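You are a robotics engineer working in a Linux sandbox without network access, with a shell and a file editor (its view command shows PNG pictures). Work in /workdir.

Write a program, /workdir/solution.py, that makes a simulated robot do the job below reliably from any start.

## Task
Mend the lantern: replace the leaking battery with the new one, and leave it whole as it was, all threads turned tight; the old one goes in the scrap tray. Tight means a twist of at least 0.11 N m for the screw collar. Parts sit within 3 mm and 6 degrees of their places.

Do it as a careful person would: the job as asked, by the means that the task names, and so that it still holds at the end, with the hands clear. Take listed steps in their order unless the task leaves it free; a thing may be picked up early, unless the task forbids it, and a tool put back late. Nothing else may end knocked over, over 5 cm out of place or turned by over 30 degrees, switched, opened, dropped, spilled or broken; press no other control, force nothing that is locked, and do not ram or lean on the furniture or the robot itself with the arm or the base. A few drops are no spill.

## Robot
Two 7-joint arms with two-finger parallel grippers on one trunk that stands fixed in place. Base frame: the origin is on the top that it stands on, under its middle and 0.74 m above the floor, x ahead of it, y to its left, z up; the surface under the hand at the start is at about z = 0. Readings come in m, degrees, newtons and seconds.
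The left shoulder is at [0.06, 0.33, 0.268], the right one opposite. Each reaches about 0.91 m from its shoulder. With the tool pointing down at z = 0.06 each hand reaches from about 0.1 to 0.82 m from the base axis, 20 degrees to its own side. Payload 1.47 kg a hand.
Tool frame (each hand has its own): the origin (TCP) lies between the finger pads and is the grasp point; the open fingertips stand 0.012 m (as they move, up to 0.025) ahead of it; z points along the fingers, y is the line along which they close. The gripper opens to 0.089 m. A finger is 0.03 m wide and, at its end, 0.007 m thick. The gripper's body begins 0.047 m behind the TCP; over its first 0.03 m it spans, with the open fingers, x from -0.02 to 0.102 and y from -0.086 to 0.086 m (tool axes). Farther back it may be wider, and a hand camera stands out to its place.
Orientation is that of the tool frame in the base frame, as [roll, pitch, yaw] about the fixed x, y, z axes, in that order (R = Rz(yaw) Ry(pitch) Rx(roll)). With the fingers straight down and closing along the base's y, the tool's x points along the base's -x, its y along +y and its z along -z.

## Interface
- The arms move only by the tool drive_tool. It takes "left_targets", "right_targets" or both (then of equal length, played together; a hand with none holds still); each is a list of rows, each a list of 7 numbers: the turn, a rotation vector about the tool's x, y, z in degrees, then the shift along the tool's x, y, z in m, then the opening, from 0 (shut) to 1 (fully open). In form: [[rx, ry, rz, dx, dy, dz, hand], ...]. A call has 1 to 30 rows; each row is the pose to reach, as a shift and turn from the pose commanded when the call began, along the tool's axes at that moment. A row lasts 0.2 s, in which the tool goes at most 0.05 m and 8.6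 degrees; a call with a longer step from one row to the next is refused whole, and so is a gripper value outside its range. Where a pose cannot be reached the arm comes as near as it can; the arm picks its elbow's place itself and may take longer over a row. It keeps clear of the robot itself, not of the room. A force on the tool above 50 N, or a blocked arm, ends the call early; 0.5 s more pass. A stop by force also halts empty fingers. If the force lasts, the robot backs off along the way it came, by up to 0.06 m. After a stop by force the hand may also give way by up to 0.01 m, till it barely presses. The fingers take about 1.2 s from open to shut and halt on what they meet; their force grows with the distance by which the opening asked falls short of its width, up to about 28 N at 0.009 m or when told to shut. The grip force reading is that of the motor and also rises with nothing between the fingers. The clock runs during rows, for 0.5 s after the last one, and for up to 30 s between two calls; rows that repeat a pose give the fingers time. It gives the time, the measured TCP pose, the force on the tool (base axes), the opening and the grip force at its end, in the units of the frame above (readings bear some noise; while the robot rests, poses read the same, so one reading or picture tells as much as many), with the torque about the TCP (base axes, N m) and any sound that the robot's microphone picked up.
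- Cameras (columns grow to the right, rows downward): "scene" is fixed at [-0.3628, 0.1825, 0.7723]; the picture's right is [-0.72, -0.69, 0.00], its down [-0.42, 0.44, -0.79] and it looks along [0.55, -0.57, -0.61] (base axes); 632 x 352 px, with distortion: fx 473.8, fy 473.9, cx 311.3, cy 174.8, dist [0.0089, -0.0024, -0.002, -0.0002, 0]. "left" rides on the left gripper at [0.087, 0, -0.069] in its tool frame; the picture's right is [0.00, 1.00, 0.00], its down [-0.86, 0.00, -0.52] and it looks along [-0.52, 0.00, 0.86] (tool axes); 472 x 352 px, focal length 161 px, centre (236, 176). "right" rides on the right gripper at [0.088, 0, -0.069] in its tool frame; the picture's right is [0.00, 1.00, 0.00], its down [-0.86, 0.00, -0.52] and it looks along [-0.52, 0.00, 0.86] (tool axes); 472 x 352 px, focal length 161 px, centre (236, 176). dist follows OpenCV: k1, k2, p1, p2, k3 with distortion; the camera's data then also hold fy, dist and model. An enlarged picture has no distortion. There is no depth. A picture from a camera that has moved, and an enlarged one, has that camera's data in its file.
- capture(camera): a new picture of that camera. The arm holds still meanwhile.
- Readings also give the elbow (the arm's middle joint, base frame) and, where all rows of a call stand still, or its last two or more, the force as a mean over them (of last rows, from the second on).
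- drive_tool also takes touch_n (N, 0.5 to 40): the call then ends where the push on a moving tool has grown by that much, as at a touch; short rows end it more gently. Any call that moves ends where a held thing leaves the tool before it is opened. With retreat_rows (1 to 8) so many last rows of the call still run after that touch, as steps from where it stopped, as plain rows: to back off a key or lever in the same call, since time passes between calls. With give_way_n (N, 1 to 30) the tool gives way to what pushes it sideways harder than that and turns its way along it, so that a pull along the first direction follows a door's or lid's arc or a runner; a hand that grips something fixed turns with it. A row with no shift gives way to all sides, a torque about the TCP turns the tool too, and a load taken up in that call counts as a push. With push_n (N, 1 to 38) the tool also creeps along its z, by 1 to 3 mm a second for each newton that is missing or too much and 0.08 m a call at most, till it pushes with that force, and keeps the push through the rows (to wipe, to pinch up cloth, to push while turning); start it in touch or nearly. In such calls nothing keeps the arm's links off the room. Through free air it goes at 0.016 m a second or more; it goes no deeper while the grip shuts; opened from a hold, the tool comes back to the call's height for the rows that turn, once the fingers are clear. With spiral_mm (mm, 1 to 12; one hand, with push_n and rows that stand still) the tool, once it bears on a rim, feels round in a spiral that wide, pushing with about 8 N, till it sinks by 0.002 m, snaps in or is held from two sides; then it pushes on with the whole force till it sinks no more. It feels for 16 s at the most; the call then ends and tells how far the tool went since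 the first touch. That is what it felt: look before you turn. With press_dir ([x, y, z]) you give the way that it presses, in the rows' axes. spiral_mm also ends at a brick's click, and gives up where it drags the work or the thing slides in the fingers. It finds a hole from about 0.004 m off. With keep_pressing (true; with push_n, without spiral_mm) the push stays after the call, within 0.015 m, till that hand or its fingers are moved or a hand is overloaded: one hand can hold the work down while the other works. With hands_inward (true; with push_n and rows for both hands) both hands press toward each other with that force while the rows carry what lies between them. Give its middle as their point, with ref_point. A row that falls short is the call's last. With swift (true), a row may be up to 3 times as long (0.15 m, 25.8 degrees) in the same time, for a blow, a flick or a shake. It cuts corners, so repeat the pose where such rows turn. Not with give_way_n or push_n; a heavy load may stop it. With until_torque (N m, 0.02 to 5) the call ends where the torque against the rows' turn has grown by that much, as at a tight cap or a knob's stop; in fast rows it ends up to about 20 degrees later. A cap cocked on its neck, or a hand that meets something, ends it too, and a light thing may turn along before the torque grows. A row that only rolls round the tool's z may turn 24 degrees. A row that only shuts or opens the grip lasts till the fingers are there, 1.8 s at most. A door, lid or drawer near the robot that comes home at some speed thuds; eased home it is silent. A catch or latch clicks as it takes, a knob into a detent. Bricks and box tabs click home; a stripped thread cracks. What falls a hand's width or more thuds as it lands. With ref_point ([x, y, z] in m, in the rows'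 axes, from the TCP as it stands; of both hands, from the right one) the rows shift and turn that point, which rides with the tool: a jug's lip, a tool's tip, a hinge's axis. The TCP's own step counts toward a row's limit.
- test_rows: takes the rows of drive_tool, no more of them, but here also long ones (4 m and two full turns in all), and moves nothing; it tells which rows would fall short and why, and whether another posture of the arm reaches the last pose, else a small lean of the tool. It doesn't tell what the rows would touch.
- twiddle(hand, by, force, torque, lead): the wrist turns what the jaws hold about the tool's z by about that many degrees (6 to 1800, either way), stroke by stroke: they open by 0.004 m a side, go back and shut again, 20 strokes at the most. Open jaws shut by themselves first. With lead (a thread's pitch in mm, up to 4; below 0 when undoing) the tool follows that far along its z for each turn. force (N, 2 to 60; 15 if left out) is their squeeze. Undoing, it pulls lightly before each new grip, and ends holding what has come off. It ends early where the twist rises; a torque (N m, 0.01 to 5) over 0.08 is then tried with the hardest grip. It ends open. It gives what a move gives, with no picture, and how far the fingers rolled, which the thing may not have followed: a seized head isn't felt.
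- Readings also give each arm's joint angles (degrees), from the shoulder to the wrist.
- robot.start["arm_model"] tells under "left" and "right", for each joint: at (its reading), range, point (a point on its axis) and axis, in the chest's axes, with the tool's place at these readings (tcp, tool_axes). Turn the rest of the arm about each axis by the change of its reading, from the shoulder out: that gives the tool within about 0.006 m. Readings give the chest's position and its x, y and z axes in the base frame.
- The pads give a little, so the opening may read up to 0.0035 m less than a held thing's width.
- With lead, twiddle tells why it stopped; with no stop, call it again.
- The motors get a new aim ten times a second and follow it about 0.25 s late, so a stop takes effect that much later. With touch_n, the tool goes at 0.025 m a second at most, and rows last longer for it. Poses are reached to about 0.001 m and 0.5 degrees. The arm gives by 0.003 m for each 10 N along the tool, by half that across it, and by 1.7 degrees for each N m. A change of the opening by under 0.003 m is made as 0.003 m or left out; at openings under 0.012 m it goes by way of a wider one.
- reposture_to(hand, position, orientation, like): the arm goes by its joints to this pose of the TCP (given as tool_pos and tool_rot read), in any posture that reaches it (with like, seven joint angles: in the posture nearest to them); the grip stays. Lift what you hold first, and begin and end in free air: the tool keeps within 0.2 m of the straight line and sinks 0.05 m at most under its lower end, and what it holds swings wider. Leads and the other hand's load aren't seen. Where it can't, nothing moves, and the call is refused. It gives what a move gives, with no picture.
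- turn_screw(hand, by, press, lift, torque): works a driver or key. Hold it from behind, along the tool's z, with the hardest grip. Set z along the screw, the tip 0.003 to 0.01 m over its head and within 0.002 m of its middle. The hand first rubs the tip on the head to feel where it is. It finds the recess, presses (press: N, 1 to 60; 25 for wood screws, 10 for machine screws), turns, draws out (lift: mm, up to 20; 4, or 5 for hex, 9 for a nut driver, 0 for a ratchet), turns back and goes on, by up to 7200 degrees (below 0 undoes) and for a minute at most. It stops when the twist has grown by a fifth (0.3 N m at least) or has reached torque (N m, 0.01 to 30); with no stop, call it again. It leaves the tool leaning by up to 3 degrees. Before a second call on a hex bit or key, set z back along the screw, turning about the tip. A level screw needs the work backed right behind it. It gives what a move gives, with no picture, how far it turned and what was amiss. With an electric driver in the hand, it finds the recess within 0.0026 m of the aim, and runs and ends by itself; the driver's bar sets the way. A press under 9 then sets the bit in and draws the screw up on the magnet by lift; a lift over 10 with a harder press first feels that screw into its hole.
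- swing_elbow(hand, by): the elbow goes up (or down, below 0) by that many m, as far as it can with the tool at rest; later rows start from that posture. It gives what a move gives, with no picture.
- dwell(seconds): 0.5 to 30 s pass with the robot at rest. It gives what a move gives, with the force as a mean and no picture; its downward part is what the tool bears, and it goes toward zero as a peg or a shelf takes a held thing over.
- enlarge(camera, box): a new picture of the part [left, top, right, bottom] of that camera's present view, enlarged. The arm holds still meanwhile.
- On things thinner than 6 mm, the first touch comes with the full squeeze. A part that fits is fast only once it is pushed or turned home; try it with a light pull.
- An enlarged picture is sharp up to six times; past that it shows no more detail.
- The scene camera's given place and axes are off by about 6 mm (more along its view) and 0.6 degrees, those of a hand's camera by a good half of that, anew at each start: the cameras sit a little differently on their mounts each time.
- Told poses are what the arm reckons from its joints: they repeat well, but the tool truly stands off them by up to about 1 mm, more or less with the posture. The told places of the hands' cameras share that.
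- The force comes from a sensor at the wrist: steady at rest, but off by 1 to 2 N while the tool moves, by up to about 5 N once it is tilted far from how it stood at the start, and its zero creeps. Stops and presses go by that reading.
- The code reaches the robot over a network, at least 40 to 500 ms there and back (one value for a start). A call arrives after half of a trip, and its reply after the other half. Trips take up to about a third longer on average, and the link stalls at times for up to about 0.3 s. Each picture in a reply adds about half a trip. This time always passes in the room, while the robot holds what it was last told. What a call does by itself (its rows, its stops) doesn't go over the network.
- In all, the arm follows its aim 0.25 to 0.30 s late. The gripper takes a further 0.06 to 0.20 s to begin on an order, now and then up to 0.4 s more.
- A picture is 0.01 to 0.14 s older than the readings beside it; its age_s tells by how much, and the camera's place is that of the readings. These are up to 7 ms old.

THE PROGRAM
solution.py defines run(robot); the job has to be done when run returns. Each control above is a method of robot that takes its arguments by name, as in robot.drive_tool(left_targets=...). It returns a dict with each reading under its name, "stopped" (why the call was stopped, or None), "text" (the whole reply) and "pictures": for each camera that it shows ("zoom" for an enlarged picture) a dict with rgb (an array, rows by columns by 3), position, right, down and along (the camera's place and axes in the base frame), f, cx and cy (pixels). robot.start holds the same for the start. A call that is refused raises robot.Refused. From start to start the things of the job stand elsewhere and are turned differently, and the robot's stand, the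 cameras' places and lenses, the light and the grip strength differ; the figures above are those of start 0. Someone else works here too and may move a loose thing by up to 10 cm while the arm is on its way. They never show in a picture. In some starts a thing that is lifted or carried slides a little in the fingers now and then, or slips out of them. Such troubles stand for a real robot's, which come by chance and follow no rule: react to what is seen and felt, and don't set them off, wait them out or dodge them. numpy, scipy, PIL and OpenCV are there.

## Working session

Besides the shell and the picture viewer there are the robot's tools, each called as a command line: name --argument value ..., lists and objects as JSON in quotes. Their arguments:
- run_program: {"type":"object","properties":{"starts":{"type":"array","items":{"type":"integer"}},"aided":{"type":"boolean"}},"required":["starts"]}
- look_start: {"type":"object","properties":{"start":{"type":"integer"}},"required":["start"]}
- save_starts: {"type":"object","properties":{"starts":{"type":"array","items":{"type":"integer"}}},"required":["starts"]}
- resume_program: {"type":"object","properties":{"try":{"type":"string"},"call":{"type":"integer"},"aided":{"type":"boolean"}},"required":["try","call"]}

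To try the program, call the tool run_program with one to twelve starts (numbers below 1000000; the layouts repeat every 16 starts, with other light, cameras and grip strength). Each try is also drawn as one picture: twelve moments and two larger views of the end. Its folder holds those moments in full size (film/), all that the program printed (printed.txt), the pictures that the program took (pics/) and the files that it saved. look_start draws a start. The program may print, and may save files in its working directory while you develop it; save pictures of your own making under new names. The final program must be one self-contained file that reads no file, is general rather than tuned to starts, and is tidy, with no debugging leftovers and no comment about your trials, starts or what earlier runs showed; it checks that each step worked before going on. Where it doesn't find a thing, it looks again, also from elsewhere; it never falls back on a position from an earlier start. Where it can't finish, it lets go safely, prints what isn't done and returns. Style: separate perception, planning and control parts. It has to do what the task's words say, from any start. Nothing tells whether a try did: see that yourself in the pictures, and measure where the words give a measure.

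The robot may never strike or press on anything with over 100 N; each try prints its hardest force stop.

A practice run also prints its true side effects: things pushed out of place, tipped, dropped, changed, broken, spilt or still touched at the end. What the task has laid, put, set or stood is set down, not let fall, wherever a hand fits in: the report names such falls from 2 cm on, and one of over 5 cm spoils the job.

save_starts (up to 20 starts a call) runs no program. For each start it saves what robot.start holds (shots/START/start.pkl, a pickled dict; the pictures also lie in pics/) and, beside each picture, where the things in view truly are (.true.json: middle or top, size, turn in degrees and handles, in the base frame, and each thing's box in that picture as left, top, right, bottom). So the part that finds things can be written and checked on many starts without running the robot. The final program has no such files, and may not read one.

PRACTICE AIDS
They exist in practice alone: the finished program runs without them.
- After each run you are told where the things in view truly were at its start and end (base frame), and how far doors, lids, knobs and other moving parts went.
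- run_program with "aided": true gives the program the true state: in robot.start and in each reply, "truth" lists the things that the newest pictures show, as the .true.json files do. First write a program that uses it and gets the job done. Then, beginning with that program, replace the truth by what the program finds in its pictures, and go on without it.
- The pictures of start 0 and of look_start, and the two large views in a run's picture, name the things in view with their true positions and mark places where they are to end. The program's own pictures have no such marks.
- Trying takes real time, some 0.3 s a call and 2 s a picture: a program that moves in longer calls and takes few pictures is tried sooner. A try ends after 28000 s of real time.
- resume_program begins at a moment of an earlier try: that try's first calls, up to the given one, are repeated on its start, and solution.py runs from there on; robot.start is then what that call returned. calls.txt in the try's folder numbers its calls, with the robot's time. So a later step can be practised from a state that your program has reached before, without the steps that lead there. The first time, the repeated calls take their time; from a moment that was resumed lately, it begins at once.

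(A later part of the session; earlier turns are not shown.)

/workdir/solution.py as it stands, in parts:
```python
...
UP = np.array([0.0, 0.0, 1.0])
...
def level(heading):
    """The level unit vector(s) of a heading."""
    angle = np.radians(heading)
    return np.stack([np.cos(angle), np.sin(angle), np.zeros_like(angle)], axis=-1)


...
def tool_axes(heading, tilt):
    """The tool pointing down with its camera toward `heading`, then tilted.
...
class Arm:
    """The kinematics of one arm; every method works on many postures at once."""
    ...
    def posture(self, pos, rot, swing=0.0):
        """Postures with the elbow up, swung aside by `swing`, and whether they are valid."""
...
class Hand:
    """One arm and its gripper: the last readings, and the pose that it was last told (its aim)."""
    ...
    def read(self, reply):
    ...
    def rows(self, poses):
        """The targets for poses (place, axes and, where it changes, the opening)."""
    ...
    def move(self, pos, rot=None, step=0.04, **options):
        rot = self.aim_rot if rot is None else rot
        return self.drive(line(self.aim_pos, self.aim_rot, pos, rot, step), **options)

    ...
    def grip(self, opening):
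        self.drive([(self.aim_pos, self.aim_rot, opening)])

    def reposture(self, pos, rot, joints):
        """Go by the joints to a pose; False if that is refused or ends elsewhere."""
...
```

```bash
cd /workdir && ls && cat src/00_head.py src/20_kin.py src/30_control.py
```

```text
exp.py
kin.py
mont.py
pics
runs
shots
solution.py
src
start0
t1.py
tab.py
xlib.py
"""Mend the lantern: swap its leaking battery for the new one.

The collar is undone from the side, so that hood, globe and collar come off as
one piece (the "top"). The lamp unit follows, with its seal ring and reflector
on it. The old battery goes into the scrap tray and the new one into the base;
then the lantern is built up again and the collar is turned tight.

The file has four parts: perception, planning, control and the job itself.
Lengths are in m and angles in degrees; places are in the base frame.
"""
from dataclasses import dataclass, field, replace

import cv2
import numpy as np
from scipy import ndimage
from scipy.optimize import least_squares
from scipy.spatial import cKDTree
from scipy.spatial.transform import Rotation

UP = np.array([0.0, 0.0, 1.0])
FULL_OPENING = 0.0888
FINGER_WIDTH = 0.03


class Trouble(Exception):
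    """A step could not be done."""


def unit(vectors):
    return vectors / np.maximum(np.linalg.norm(vectors, axis=-1, keepdims=True), 1e-12)


def level(heading):
    """The level unit vector(s) of a heading."""
    angle = np.radians(heading)
    return np.stack([np.cos(angle), np.sin(angle), np.zeros_like(angle)], axis=-1)


def heading_of(vector):
    return np.degrees(np.arctan2(vector[..., 1], vector[..., 0]))


def wrapped(angle):
    return (angle + 180.0) % 360.0 - 180.0


def fingertip_lead(opening):
    """How far the fingertips stand ahead of the TCP: they swing on links."""
    swing = 0.645 - (FULL_OPENING - opening) / 0.11
    return 0.055 * np.sqrt(1.0 - swing ** 2) - 0.030


# ---------------------------------------------------------------------------
# Planning
# ---------------------------------------------------------------------------

def tool_axes(heading, tilt):
    """The tool pointing down with its camera toward `heading`, then tilted.

    A positive tilt raises the camera and points the fingers along the heading.
    The fingers always close along a level line, as upright round parts need.
    """
    ahead = level(heading)
    cos, sin = np.cos(np.radians(tilt)), np.sin(np.radians(tilt))
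    x, z = cos * ahead + sin * UP, sin * ahead - cos * UP
    return np.stack([x, np.cross(z, x), z], axis=-1)


class Arm:
    """The kinematics of one arm; every method works on many postures at once."""

    LIMIT_MARGIN = 4.0

    def __init__(self, start, side):
        model = start["arm_model"][side]
        chest, axes = np.array(start["chest position"]), np.array(start["chest axes"])
        self.at = np.array(model["at"])
        self.low, self.high = np.array(model["range"]).T
        self.points = np.array(model["point"]) @ axes + chest
        self.axes = unit(np.array(model["axis"]) @ axes)
        self.tcp = np.array(model["tcp"]) @ axes + chest
        self.tool = (np.array(model["tool_axes"]) @ axes).T
        self.foot = self.points[0] * [1, 1, 0]
        self.outward = np.sign(self.foot[1])

    def forward(self, joints):
        """TCP places, tool axes, and a point and the axis of each joint."""
        turn = np.tile(np.eye(3), (len(joints), 1, 1))
        shift = np.zeros((len(joints), 3))
        points, axes = [], []
        for point, axis, angle in zip(self.points, self.axes, (joints - self.at).T):
            points.append(turn @ point + shift)
            axes.append(turn @ axis)
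            turn = turn @ Rotation.from_rotvec(np.outer(angle, axis), degrees=True).as_matrix()
            shift = points[-1] - turn @ point
        return turn @ self.tcp + shift, turn @ self.tool, np.stack(points, 1), np.stack(axes, 1)

    def solve(self, joints, pos, rot, rounds, free=1.0):
        """The least change of the free joints that reaches the poses, and whether it does."""
        for _ in range(rounds):
            tcp, tool, points, axes = self.forward(joints)
            twist = Rotation.from_matrix(rot @ tool.transpose(0, 2, 1)).as_rotvec()
            error = np.hstack([pos - tcp, 0.3 * twist])
            moves = np.concatenate([np.cross(axes, tcp[:, None] - points), 0.3 * axes], axis=2)
            moves = moves * np.reshape(free, (-1, 1))
            gram = moves.transpose(0, 2, 1) @ moves + 1e-5 * np.eye(6)
            step = np.degrees(moves @ np.linalg.solve(gram, error[..., None]))[..., 0]
            joints = joints + step / np.maximum(1.0, np.abs(step).max(1, keepdims=True) / 15.0)
        return joints, np.linalg.norm(error, axis=1) < 0.001

    def posture(self, pos, rot, swing=0.0):
        """Postures with the elbow up, swung aside by `swing`, and whether they are valid."""
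        wrist = pos - 0.25 * rot[:, :, 2]
        joints = np.tile([0.0, -10.0, 0.0, 140.0, 0.0, 60.0, 0.0], (len(pos), 1))
        joints[:, 0] = heading_of(wrist - self.foot) * self.axes[0, 2]
        joints[:, 2] = swing
        _, tool, _, axes = self.forward(joints)
        sine = np.sum(np.cross(tool[:, :, 1], rot[:, :, 1]) * axes[:, 6], axis=1)
        joints[:, 6] = np.degrees(np.arctan2(sine, np.sum(tool[:, :, 1] * rot[:, :, 1], axis=1)))
        joints, reached = self.solve(joints, pos, rot, 30, free=np.arange(7) != 2)
        joints[:, 6] = wrapped(joints[:, 6])
        return joints, reached & (self.slack(joints) > 0)

    def slack(self, joints):
        """How far the nearest joint is from its end, beyond the margin."""
        return np.minimum(joints - self.low, self.high - joints).min(axis=-1) - self.LIMIT_MARGIN

    def links(self, joints):
        """Balls (centres, radii) that cover the arm from the elbow to the gripper's body."""
        tcp, tool, points, axes = self.forward(joints)
        elbow, wrist = points[:, 3], points[:, 4]
        forearm = axes[:, 4] * np.sign(np.sum(axes[:, 4] * (elbow - wrist), axis=1))[:, None]
        centres = [elbow] + [wrist + back * forearm for back in (0.3, 0.2, 0.1, 0.0)]
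        centres += [tcp - back * tool[:, :, 2] for back in (0.25, 0.2, 0.15)]
        return np.stack(centres, 1), np.array([0.075, 0.07, 0.07, 0.07, 0.065, 0.055, 0.05, 0.048])


def line(pos_a, rot_a, pos_b, rot_b, step=0.04, turn=8.0):
    """Poses along a straight line, with a gentle start and end."""
    spin = Rotation.from_matrix(rot_b @ rot_a.T).as_rotvec(degrees=True)
    shares = eased(max(np.linalg.norm(pos_b - pos_a) / step, np.linalg.norm(spin) / turn))
    return [(pos_a + share * (pos_b - pos_a),
             Rotation.from_rotvec(share * spin, degrees=True).as_matrix() @ rot_a) for share in shares]


def eased(steps):
    """Shares of a way of so many full steps, with half steps at both ends."""
    if steps <= 0.5:
        return np.array([1.0])
    sizes = np.concatenate([[0.5], np.ones(int(np.ceil(steps - 1.0))), [0.5]])
    return np.cumsum(sizes) / sizes.sum()


# ---------------------------------------------------------------------------
# Control
# ---------------------------------------------------------------------------

class Hand:
    """One arm and its gripper: the last readings, and the pose that it was last told (its aim)."""

    def __init__(self, robot, side):
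        self.robot, self.side = robot, side
        self.read(robot.start)
        self.aim_pos, self.aim_rot, self.aim_opening = self.pos, self.rot, FULL_OPENING

    def read(self, reply):
        def reading(name):
            return np.array(reply[f"{self.side}_{name}"], float)

        self.reply = reply
        self.pos = reading("tool_pos")
        self.rot = Rotation.from_euler("xyz", reading("tool_rot"), degrees=True).as_matrix()
        self.force, self.torque = reading("contact_force"), reading("ft_torque")
        self.opening, self.joints = float(reading("opening")), reading("joint angles")

    def rows(self, poses):
        """The targets for poses (place, axes and, where it changes, the opening)."""
        rows, opening = [], self.aim_opening
        for pos, rot, *change in poses:
            opening = change[0] if change else opening
            turn = Rotation.from_matrix(self.aim_rot.T @ rot).as_rotvec(degrees=True)
            row = [*turn, *self.aim_rot.T @ (pos - self.aim_pos), min(1.0, opening / FULL_OPENING)]
            rows.append([float(value) for value in row])
        return {f"{self.side}_targets": rows}

    def drive(self, poses, **options):
        """Go through the poses; False if the arm was stopped or fell short."""
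        for first in range(0, len(poses), 30):
            batch = poses[first:first + 30]
            targets = self.rows(batch)
            self.read(self.robot.drive_tool(**targets, **options))
            self.aim_opening = targets[f"{self.side}_targets"][-1][6] * FULL_OPENING
            if self.reply["stopped"] or "out of reach" in self.reply["text"]:
                self.aim_pos, self.aim_rot = self.pos, self.rot
                return False
            self.aim_pos, self.aim_rot = batch[-1][:2]
        return True

    def move(self, pos, rot=None, step=0.04, **options):
        rot = self.aim_rot if rot is None else rot
        return self.drive(line(self.aim_pos, self.aim_rot, pos, rot, step), **options)

    def trim(self, pos, rot):
        """Bring the measured pose, not just the aim, onto a nearby pose in free air."""
        for _ in range(3):
            miss = Rotation.from_matrix(rot @ self.rot.T).magnitude()
            if np.linalg.norm(pos - self.pos) < 0.0005 and np.degrees(miss) < 0.5:
                break
            self.aim_pos, self.aim_rot = self.pos, self.rot
            self.move(pos, rot, step=0.01)
        self.aim_pos, self.aim_rot = pos + (self.pos - pos) / 2, rot

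    def grip(self, opening):
        self.drive([(self.aim_pos, self.aim_rot, opening)])

    def reposture(self, pos, rot, joints):
        """Go by the joints to a pose; False if that is refused or ends elsewhere."""
        angles = Rotation.from_matrix(rot).as_euler("xyz", degrees=True)
        try:
            self.read(self.robot.reposture_to(hand=self.side, position=pos.tolist(),
                                              orientation=angles.tolist(), like=joints.tolist()))
        except self.robot.Refused as refusal:
            print("refused", refusal) #DBG
            return False
        arrived = np.linalg.norm(self.pos - pos) < 0.005
        self.aim_pos, self.aim_rot = (pos, rot) if arrived else (self.pos, self.rot)
        return arrived

    def rest(self, seconds=0.5):
        self.read(self.robot.dwell(seconds=seconds))
```

```bash
cd /workdir && cat exp.py && cat xlib.py && ls runs runs/011_start0 runs/011_start0/pics
```

```text
import pickle
from PIL import Image
np.set_printoptions(precision=4,suppress=True,linewidth=200)
def things(r):
    t=r.get('truth'); t=t['things'] if isinstance(t,dict) else t
    return {x['name']:x for x in t or []}
def run(robot):
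    sc=robot.start['pictures']['scene']; look=sc['position']-sc['along']*sc['position'][2]/sc['along'][2]
    side='left' if look[1]>0 else 'right'
    h=Hand(robot,side); o=Hand(robot,'right' if side=='left' else 'left'); A=Arm(robot.start,side)
    T={}; LOG=[]
    def snap(tag,at=None,size=0.1):
        if at is None: r=robot.capture(camera=side); p=r['pictures'][side]
        else:
            al=np.array([-.517,0,.856]); Rm=h.rot; v=at-(h.pos+Rm@[0.087,0,-0.069]); z=v@Rm@al
            u=236+161*(v@Rm[:,1])/z; w=176+161*(v@Rm@np.cross(al,[0,1,0]))/z; s=161*size/z/2
            r=robot.enlarge(camera=side,box=[int(max(0,u-s)),int(max(0,w-s)),int(min(472,u+s)),int(min(352,w+s))]); p=r['pictures']['zoom']
        tt=things(r)
        for k,x in tt.items():
            c=np.array(x.get('centre',x.get('top')))
            if k in T and np.linalg.norm((c-T[k])[:2])>0.004 and not tag.startswith('held'): print('MOVED',tag,k,T[k],c)
            T[k]=c
        LOG.append(dict(tag=tag,pic=p,pos=h.pos,rot=h.rot,opening=h.opening,joints=h.joints,truth=tt))
        return tt
    for k,x in things(robot.start).items(): T[k]=np.array(x.get('centre',x.get('top')))
    o.move(o.pos+[0,-A.outward*0.15,0.0]); h.read(o.reply)
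    h.move(np.array([*h.pos[:2],0.36]))
    az=[0,25,50,75,100]
    if abs(heading_of(h.pos-A.foot))>50: az=az[::-1]
    for i,a in enumerate(az):
        a=a*A.outward; p=A.foot+0.36*level(a)+0.34*UP; R=tool_axes(a,10); q,ok=A.posture(p[None],R[None])
        r=h.reposture(p,R,q[0]) if i==0 else h.move(p,R)
        print('survey',a,r,h.reply['time_s'],h.joints,q[0].round(0)); snap('survey')
    def goto(c,z,tilt,d,tag):
        a=heading_of(c-A.foot)+d; p=np.array([c[0],c[1],z]); R=tool_axes(a,tilt); q,ok=A.posture(p[None],R[None])
        r=h.reposture(p,R,q[0]); print(tag,r,ok,h.reply['time_s'],h.joints); return p,R
    L=T['lantern hood']*[1,1,0]; tl=-24 if np.linalg.norm(L-A.foot)<0.22 else -12
    for d in (-50,50,0):
        p,R=goto(L,0.21,tl,d,'lantern'); snap('lantern wide'); snap('lantern',L+0.07*UP,0.17)
    B=T['new battery']*[1,1,0]; tl=-30 if np.linalg.norm(B-A.foot)<0.22 else -12
    d=-40*A.outward*np.sign(A.outward*(heading_of(L-A.foot)-heading_of(B-A.foot))) if tl==-30 else 0
    h.move(h.pos+0.03*UP); p,R=goto(B,0.24,tl,d,'bat'); h.move(B+0.13*UP,R); snap('bat wide'); snap('bat',B+0.03*UP,0.1)
    B=T['new battery']*[1,1,0]
    g=B+0.05*UP-0.02*R[:,2]
    print(robot.test_rows(**h.rows([(g,R)]))['text'])
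    h.grip(0.06); h.move(g+0.04*UP); snap('bat wide'); B=T['new battery']*[1,1,0]; g=B+0.05*UP-0.02*R[:,2]
    h.move(g+0.04*UP); print(h.move(g,touch_n=5)); h.trim(g,R); h.grip(0); print('grip',h.opening,h.pos-g)
    def rel(tag):
        tt=snap('held',h.pos-0.02*UP,0.1); b=tt.get('new battery')
        print(tag,h.reply['time_s'],h.reply['stopped'],h.opening,b and (h.rot.T@(np.array(b['centre'])-h.pos)*1000).round(0),b and b['tilt'])
    rel('gripped')
    for k in range(2):
        h.move(g+0.10*UP,step=0.025); rel('up')
        h.move(g+0.10*UP+0.1*level(heading_of(B-A.foot)+A.outward*(70 if tl==-30 else 0)*0)+0.06*UP,step=0.025); rel('out')
        h.move(g+0.10*UP,step=0.025); h.move(g+0.02*UP,step=0.025); rel('back')
        if h.opening<0.02: break
    h.move(g-0.005*UP,touch_n=3); h.grip(0.06); h.move(g+0.1*UP); snap('end')
    pickle.dump(LOG,open('log.pkl','wb'))
import numpy as np, time, pickle
from PIL import Image
from scipy.spatial.transform import Rotation as Rot
from scipy.optimize import least_squares
np.set_printoptions(precision=4,suppress=True,linewidth=200)
def down(a,tilt=0):
    a=np.radians(a); x=np.array([np.cos(a),np.sin(a),0]); z=np.array([0,0,-1.]); R=np.c_[x,np.cross(z,x),z]
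    return R@Rot.from_euler('y',tilt,degrees=True).as_matrix()
class H:
    def __init__(s,robot,side):
        s.r=robot; s.side=side; s.last=robot.start; s.sync(); s.g=min(1,s.last[side+'_opening']/0.0888)
    def sync(s):
        s.p=np.array(s.last[s.side+'_tool_pos']); s.R=Rot.from_euler('xyz',s.last[s.side+'_tool_rot'],degrees=True).as_matrix()
    def show(s,tag=''):
        r=s.last;k=s.side
        extra=[l for l in r['text'].split('\n') if not l.startswith(('time_s','left_','right_','chest','head pan','left joints','right joints'))]
        print(tag,'t',r['time_s'],'p',r[k+'_tool_pos'],r[k+'_tool_rot'],'F',r[k+'_contact_force'],'T',r[k+'_ft_torque'],'o',r[k+'_opening'],r[k+'_grip_force'],'q',r[k+'_joint angles'],r['stopped'] or '',extra or '')
    def go(s,p=None,R=None,g=None,step=0.04,ang=8,hold=0,tag='',n=None,**kw):
        p=s.p if p is None else np.array(p,float); R=s.R if R is None else R; g=s.g if g is None else g
        while True:
            d=s.R.T@(p-s.p); w=Rot.from_matrix(s.R.T@R).as_rotvec(degrees=True)
            N=n or max(1,int(np.ceil(max(np.linalg.norm(d)/step,np.linalg.norm(w)/ang))))
            m=min(N,30-hold)
            rows=[[*(w*k/N),*(d*k/N),g] for k in range(1,m+1)]
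            rows+= [rows[-1]]*hold
            s.last=s.r.drive_tool(**{s.side+'_targets':[[float(v) for v in r] for r in rows]},**kw); s.g=g
            if s.last['stopped'] or 'push_n' in kw or 'give_way_n' in kw: s.sync(); break
            s.p=s.p+s.R@d*m/N; s.R=s.R@Rot.from_rotvec(w*m/N,degrees=True).as_matrix()
            if m==N: break
        s.show(tag); return s.last
    def up(s,dz,**kw): return s.go(s.p+[0,0,dz],**kw)
    def grip(s,w,**kw): return s.go(g=min(1,w/0.0888),**kw)
    def call(s,name,**kw):
        s.last=getattr(s.r,name)(**kw); s.sync(); s.show(name); return s.last
    def repost(s,p,R,like=None):
        kw={} if like is None else dict(like=[float(v) for v in like])
        return s.call('reposture_to',hand=s.side,position=[float(v) for v in p],orientation=[float(v) for v in Rot.from_matrix(R).as_euler('xyz',degrees=True)],**kw)
    def snap(s,name,cam=None,box=None,at=None,size=0.1):
        cam=cam or s.side
        if at is not None:
            if cam=='scene': c=SC[0] or s.r.capture(camera=cam)['pictures'][cam]; SC[0]=c
            else:
                Rm=s.R; al=np.array([-.517,0,.856]); c=dict(position=s.p+Rm@[0.087,0,-0.069],right=Rm@[0,1,0],along=Rm@al,down=Rm@np.cross(al,[0,1,0]),f=161,cx=236,cy=176)
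            v=np.array(at)-c['position']; z=v@c['along']; u=c['cx']+c['f']*(v@c['right'])/z; w=c['cy']+c['f']*(v@c['down'])/z; h=c['f']*size/z/2
            W,Hh=(632,352) if cam=='scene' else (472,352)
            box=[int(max(0,u-h)),int(max(0,w-h)),int(min(W,u+h)),int(min(Hh,w+h))]
        if box is None: r=s.r.capture(camera=cam); p=r['pictures'][cam]
        else: r=s.r.enlarge(camera=cam,box=box); p=r['pictures']['zoom']
        Image.fromarray(p['rgb']).save(name+'.png'); pickle.dump((p,s.last[s.side+'_tool_pos'],s.last[s.side+'_tool_rot'],r.get('truth')),open(name+'.pkl','wb'))
        return r
SC=[None]
def truth(r,names=None):
    t=r.get('truth'); t=t['things'] if isinstance(t,dict) else t
    out=[]
    for x in t or []:
        if any(k in x['name'] for k in ('lantern','batt','lamp u','refl','collar','ring','gasket','seal')) and 'leaflet' not in x['name']:
            out.append('%s %s y%s t%s %s'%(x['name'].split()[-1] if 'batt' not in x['name'] else x['name'],x['centre'],x['yaw'],x['tilt'],{k:v for k,v in x.items() if k not in ('box','name','centre','yaw','tilt','size','foot_top_z')} or ''))
    print('   TRUTH','; '.join(out))
class Arm:
    def __init__(s,start,hand):
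        m=start['arm_model'][hand]; c=np.array(start['chest position']); A=np.array(start['chest axes']).T
        s.at=np.array(m['at']); s.rng=np.array(m['range'])
        s.P=np.array(m['point'])@A.T+c; s.W=np.array(m['axis'])@A.T; s.W/=np.linalg.norm(s.W,axis=1)[:,None]
        s.tcp=A@np.array(m['tcp'])+c; s.R=A@np.array(m['tool_axes']).T
    def fk(s,q,pts=False):
        R=np.eye(3);t=np.zeros(3);out=[]
        for i in range(7):
            out.append(R@s.P[i]+t)
            Ri=Rot.from_rotvec(s.W[i]*np.radians(q[i]-s.at[i])).as_matrix()
            t=R@(s.P[i]-Ri@s.P[i])+t; R=R@Ri
        if pts: return R@s.tcp+t,R@s.R,np.array(out)
        return R@s.tcp+t,R@s.R
    def ik(s,p,R,q0,w=1e-4):
        def f(q):
            a,B=s.fk(q); return np.r_[(a-p)*10,Rot.from_matrix(B@R.T).as_rotvec(),w*(q-q0)*np.array([1,1,5,1,5,1,1])*0.1]
        r=least_squares(f,np.clip(q0,s.rng[:,0]+1,s.rng[:,1]-1),bounds=(s.rng[:,0],s.rng[:,1]))
        return r.x,np.linalg.norm(r.fun[:6])
def side(c,a,tilt=65,ahead=0.012,back=0):
    R=down(a,tilt); a=np.radians(a); return np.array(c)-ahead*R[:,2]-back*np.array([np.cos(a),np.sin(a),0]),R
def path(s,poses,g=None,hold=0,tag='',**kw):
    g=s.g if g is None else g
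    rows=[[*Rot.from_matrix(s.R.T@R).as_rotvec(degrees=True),*(s.R.T@(p-s.p)),g] for p,R in poses]; rows+=[rows[-1]]*hold
    s.last=s.r.drive_tool(**{s.side+'_targets':[[float(v) for v in r] for r in rows]},**kw); s.g=g
    if s.last['stopped'] or 'push_n' in kw: s.sync()
    else: s.p,s.R=poses[-1]
    s.show(tag)
H.path=path
def arc(h,c,a0,a1,step=6,**kw):
    n=int(np.ceil(abs(a1-a0)/step)); h.path([side(c,a0+(a1-a0)*k/n) for k in range(1,n+1)],**kw)
def twist(h,c):
    r=h.last; F=np.array(r[h.side+'_contact_force']); T=np.array(r[h.side+'_ft_torque']); p=np.array(r[h.side+'_tool_pos'])
    return (T+np.cross(p-c,F))[2]
def brief(r,*names):
    t=r.get('truth'); t=t['things'] if isinstance(t,dict) else t
    print('   TR','; '.join('%s %s y%d t%d'%(x['name'].split()[-1],x['centre'],x['yaw'],x['tilt']) for x in t if any(n in x['name'] for n in names)))
def stroke(h,c,a0,a1,lead=0.002,**kw):
    "open, swing from a1 back to a0, shut, turn to a1"
    n=int(np.ceil(abs(a1-a0)/8.4)); rows=[]
    def add(p,R,g): rows.append([float(v) for v in (*Rot.from_matrix(h.R.T@R).as_rotvec(degrees=True),*(h.R.T@(p-h.p)),g)])
    add(h.p,h.R,0.78)
    for k in range(1,n+1): add(*side(c,a1+(a0-a1)*k/n),0.78)
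    add(*side(c,a0),0.78); add(*side(c,a0),0)
    for k in range(1,n+1): add(*side(c+[0,0,lead*(a1-a0)/360*k/n],a0+(a1-a0)*k/n),0)
    h.last=h.r.drive_tool(**{h.side+'_targets':rows},**kw); h.g=0
    if h.last['stopped']: h.sync()
    else: h.p,h.R=side(c+[0,0,lead*(a1-a0)/360],a1)
    h.show('stroke')
def find(r,name):
    t=r.get('truth'); t=t['things'] if isinstance(t,dict) else t
    return [np.array(x.get('centre',x.get('top'))) for x in t if name in x['name']][0]
runs:
002_start1
003_start6
004_start7
005_start9
006_start7
007_start7
008_start7
009_start7
010_start7
011_start0
011_start11
011_start13
011_start3

runs/011_start0:
calls.txt
film
film.png
log.pkl
pics
printed.txt
solution.py

runs/011_start0/pics:
000_left.json
000_left.png
000_right.json
000_right.png
000_scene.json
000_scene.png
005_right.json
005_right.png
007_right.json
007_right.png
009_right.json
009_right.png
012_right.json
012_right.png
014_right.json
014_right.png
016_right.json
016_right.png
017_zoom.json
017_zoom.png
020_right.json
020_right.png
021_zoom.json
021_zoom.png
023_right.json
023_right.png
024_zoom.json
024_zoom.png
029_right.json
029_right.png
030_zoom.json
030_zoom.png
034_right.json
034_right.png
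042_zoom.json
042_zoom.png
045_zoom.json
045_zoom.png
047_zoom.json
047_zoom.png
051_zoom.json
051_zoom.png
055_right.json
055_right.png
```

```bash
cd /workdir && python3 mont.py /tmp/m.png 4 runs/011_start0/pics/00[05-9]*_right.png runs/011_start0/pics/01*.png runs/011_start0/pics/02*.png runs/011_start0/pics/030_zoom.png runs/011_start0/pics/000_scene.png runs/011_start0/pics/000_left.png; cat mont.py
```

```text
import sys
from PIL import Image
import numpy as np
out=sys.argv[1]; n=int(sys.argv[2]); fs=sys.argv[3:]
ims=[Image.open(f).convert('RGB') for f in fs]
w=max(i.width for i in ims);h=max(i.height for i in ims)
M=Image.new('RGB',(w*n,h*((len(ims)+n-1)//n)))
for k,i in enumerate(ims): M.paste(i,(w*(k%n),h*(k//n)))
M.save(out)
```

View /tmp/m.png

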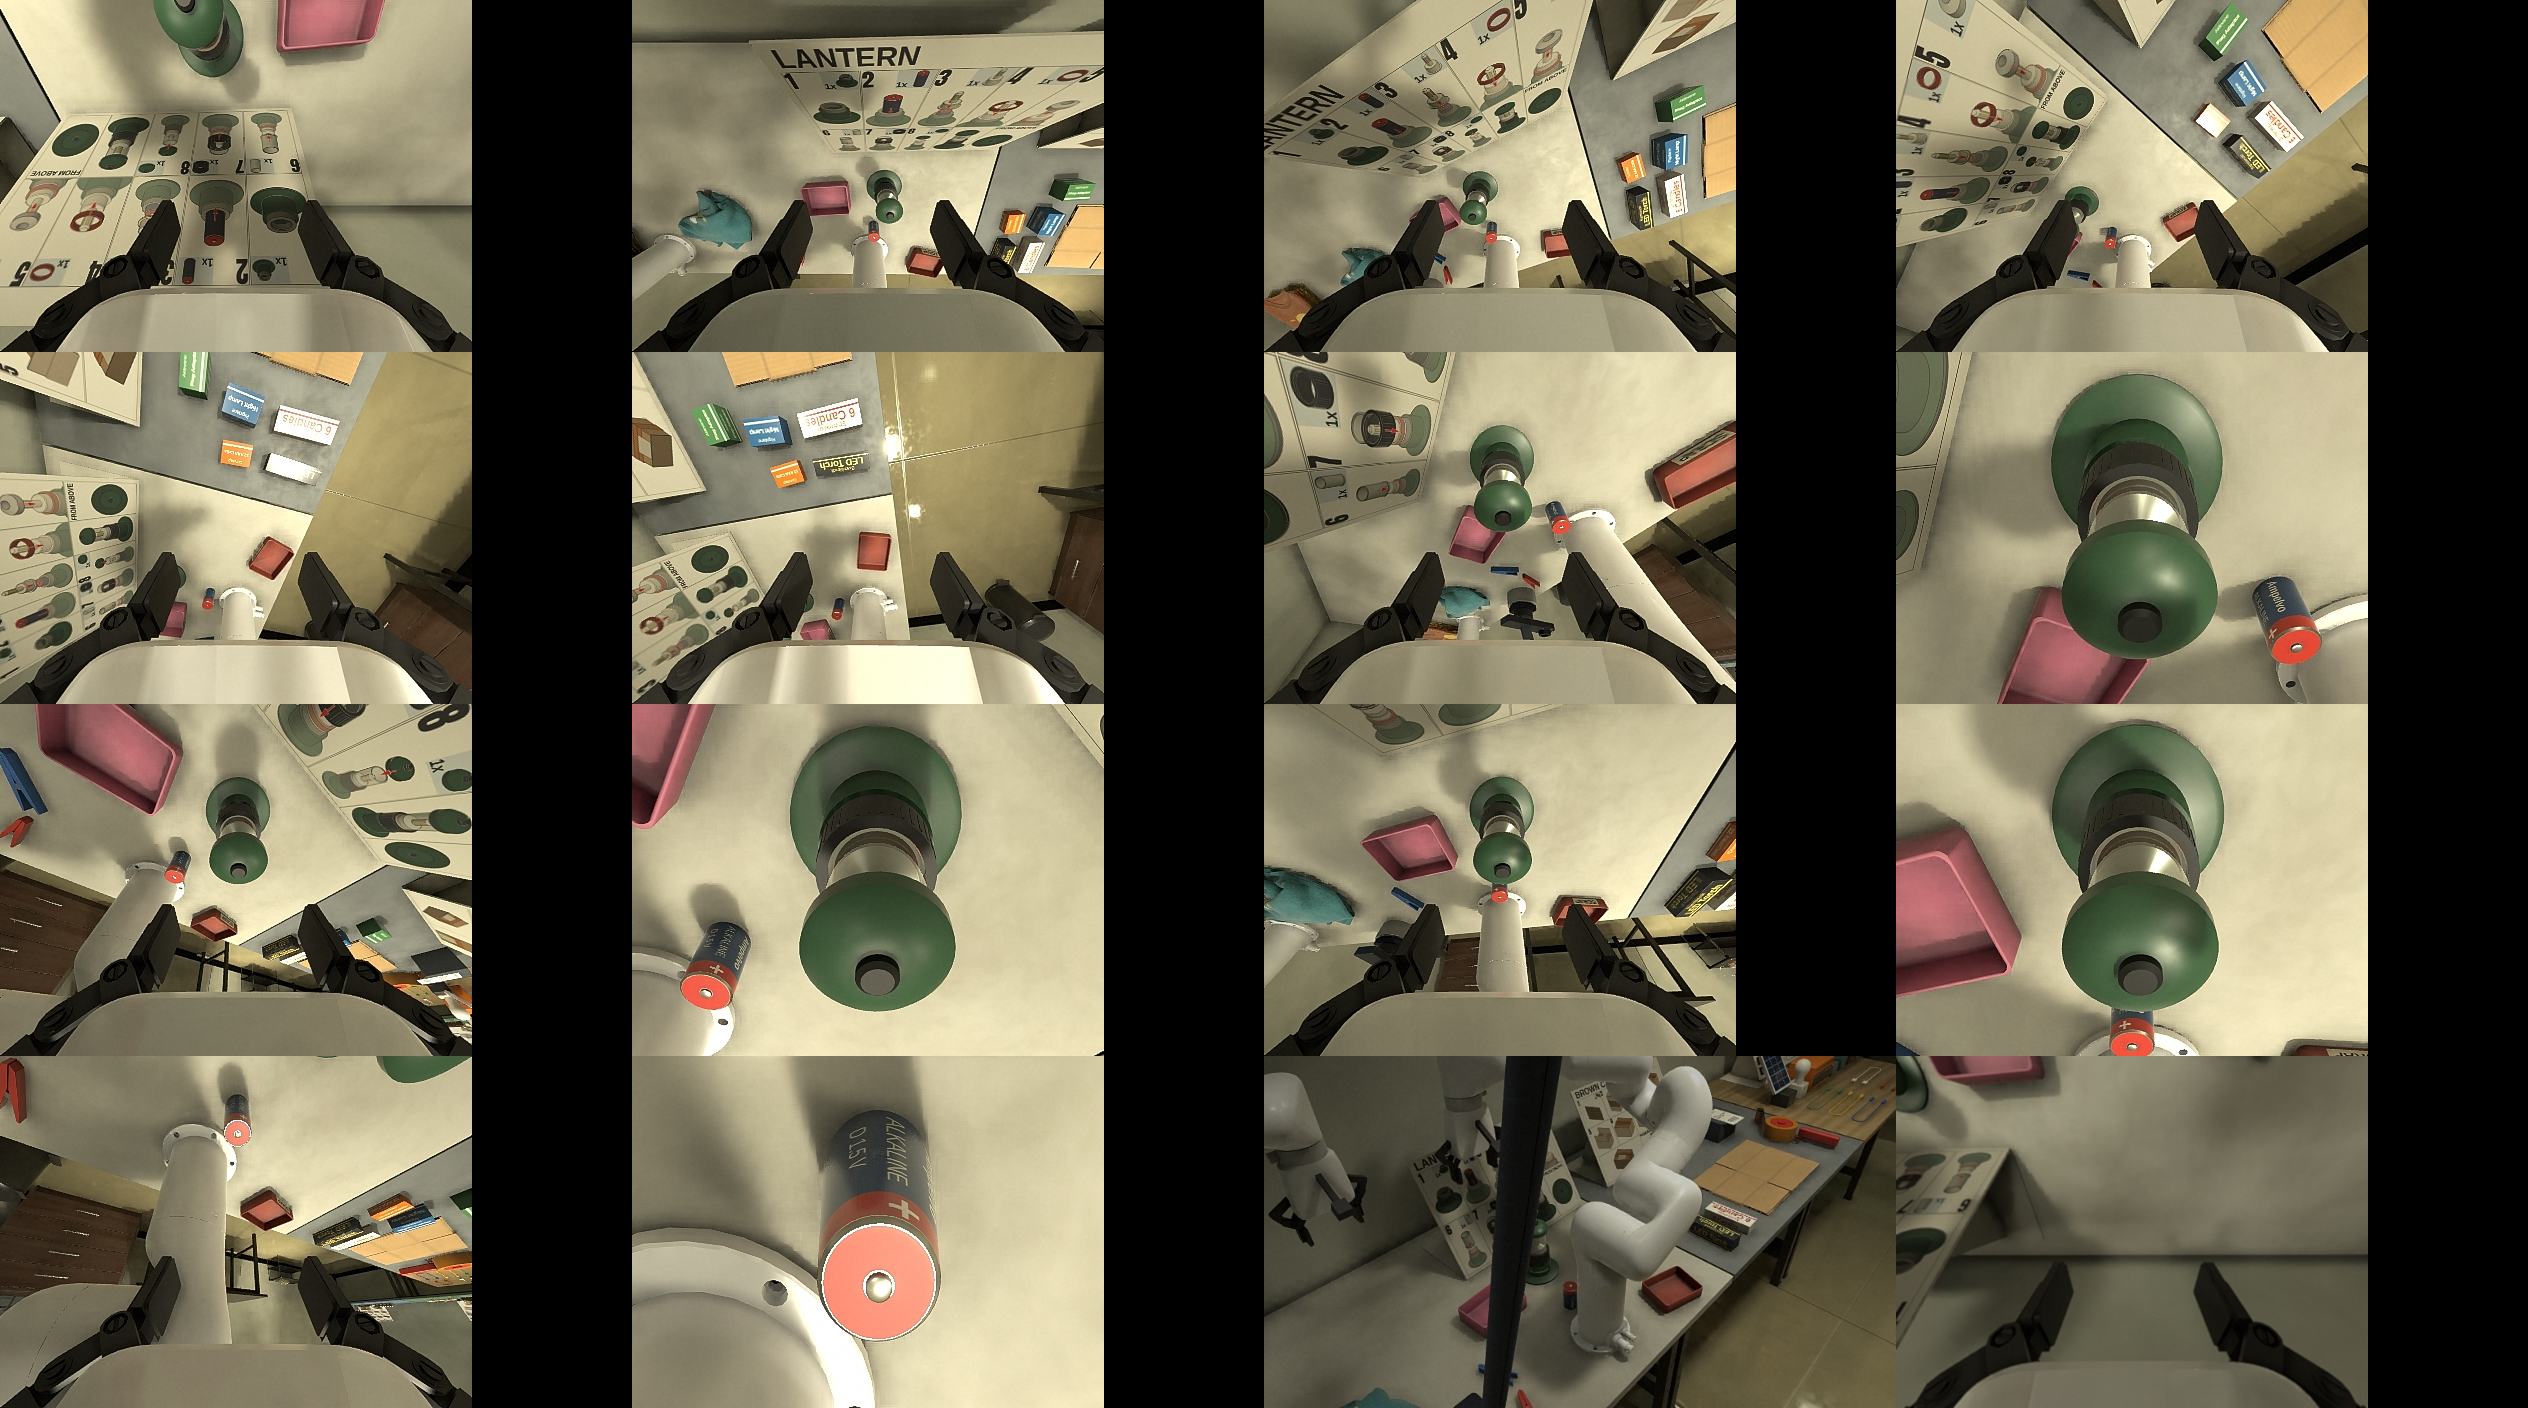

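```bash
cd /workdir && cat > exp.py <<'EOF'
import pickle
np.set_printoptions(precision=3,suppress=True,linewidth=200)
def run(robot):
    side='right'
    h=Hand(robot,side); o=Hand(robot,'left'); A=Arm(robot.start,side)
    print(A.low,A.high)
    o.move(o.pos+[0,-A.outward*0.15,0.0]); h.read(o.reply)
    h.move(np.array([*h.pos[:2],0.36]))
    p=A.foot+0.36*level(0)+0.34*UP; R=tool_axes(0,10); q,ok=A.posture(p[None],R[None]); h.reposture(p,R,q[0]); h.grip(0.055)
    LOG=[]
    for r in (0.10,0.125,0.15,0.18):
        B=A.foot+r*level(-8)+0.052*UP
        for tilt in (-45,-30,-15,0,30,45,60,75):
            for d in range(-180,180,30):
                R=tool_axes(d-8,tilt); g=B-0.018*R[:,2]
                qs=[A.posture(g[None],R[None],s) for s in (0,-30,30)]
                if not any(k[0] for _,k in qs): continue
                t=robot.test_rows(**h.rows([(g,R)]))['text']
                LOG.append((r,tilt,d,g,R,qs,t))
    pickle.dump(LOG,open('log.pkl','wb'))
EOF
cat src/*.py exp.py > solution.py
```

```text
(no output)
```

run_program --starts '[0]'

```text
start 0: the program ran to its end; ended at 32 s after 157 calls; force stops 0; side effects: none; picture: runs/012_start0/film.png
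truly, at the start (base frame, m): lantern base middle [0.295, -0.372, 0.026], turned -124.0 degrees; new battery middle [0.159, -0.344, 0.031], turned 20.0 degrees; lamp unit middle [0.295, -0.372, 0.082], turned -124.0 degrees; reflector middle [0.295, -0.372, 0.081], turned -124.0 degrees; lantern globe middle [0.295, -0.372, 0.094], turned -124.0 degrees; screw collar middle [0.295, -0.372, 0.057], turned -124.0 degrees; lantern hood middle [0.295, -0.372, 0.134], turned -124.0 degrees; scrap tray top [0.012, -0.524, 0.004], turned 75.0 degrees; lantern leaflet middle [0.495, -0.44, 0.133], turned -89.0 degrees; peg tub middle [0.265, -0.21, 0.02], turned -86.0 degrees; teal t-shirt middle [0.177, 0.13, 0.022], its own corners (two of the hem, then the upper outer ends) [[0.126, 0.107, 0.003], [0.181, 0.136, 0.002], [0.209, 0.068, 0.001], [0.133, 0.245, 0.002]], the middle of its top edge [0.222, 0.165, 0.002], 22% lying open; clothes peg middle [0.135, -0.11, 0.008], turned 22.0 degrees
truly, at the end (base frame, m): lantern base middle [0.295, -0.372, 0.026], turned -124.0 degrees; new battery middle [0.159, -0.344, 0.031], turned 20.0 degrees; lamp unit middle [0.295, -0.372, 0.082], turned -124.0 degrees; reflector middle [0.295, -0.372, 0.081], turned -124.0 degrees; lantern globe middle [0.295, -0.372, 0.094], turned -124.0 degrees; screw collar middle [0.295, -0.372, 0.057], turned -124.0 degrees; lantern hood middle [0.295, -0.372, 0.134], turned -124.0 degrees; scrap tray top [0.012, -0.524, 0.004], turned 75.0 degrees; lantern leaflet middle [0.495, -0.44, 0.133], turned -89.0 degrees; teal t-shirt middle [0.177, 0.13, 0.022], its own corners (two of the hem, then the upper outer ends) [[0.126, 0.107, 0.003], [0.181, 0.136, 0.002], [0.209, 0.068, 0.001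], [0.133, 0.245, 0.002]], the middle of its top edge [0.222, 0.165, 0.002], 22% lying open; peg tub middle [0.265, -0.21, 0.02], turned -86.0 degrees
[-175. -116. -175.   -3. -175.  -95. -175.] [175. 118. 175. 181. 175. 178. 175.]
```

```bash
cd /workdir && python3 -c "
import pickle,numpy as np,collections,re
L=pickle.load(open('runs/012_start0/log.pkl','rb'))
c=collections.Counter(re.sub(r'-?[\d.]+','#',x[-1]) for x in L)
for k,v in c.most_common(8): print(v,k[:500])
print(L[3][-1][:600])
"
```

```text
113 every row is in reach
22 right hand would fall short: row # (row #: the arm would meet the robot's body; short by # m and # degrees; no clear posture reaches the last pose from here)
10 right hand would fall short: row # (row #: the arm would meet the robot's body; short by # m and # degrees; no clear posture reaches the last pose from here; it does with the tool turned by [#, #, #] degrees about the base axes)
4 right hand would fall short: row # (row #: joint #, # at its end (# is at the shoulder); short by # m and # degrees; no clear posture reaches the last pose from here)
3 right hand would fall short: row # (row #: joint # at its end (# is at the shoulder); short by # m and # degrees; no clear posture reaches the last pose from here)
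1 right hand would fall short: row # (row #: joint #, # at its end (# is at the shoulder); short by # m and # degrees; no clear posture reaches the last pose from here; it does with the tool turned by [#, #, #] degrees about the base axes)
every row is in reach
```

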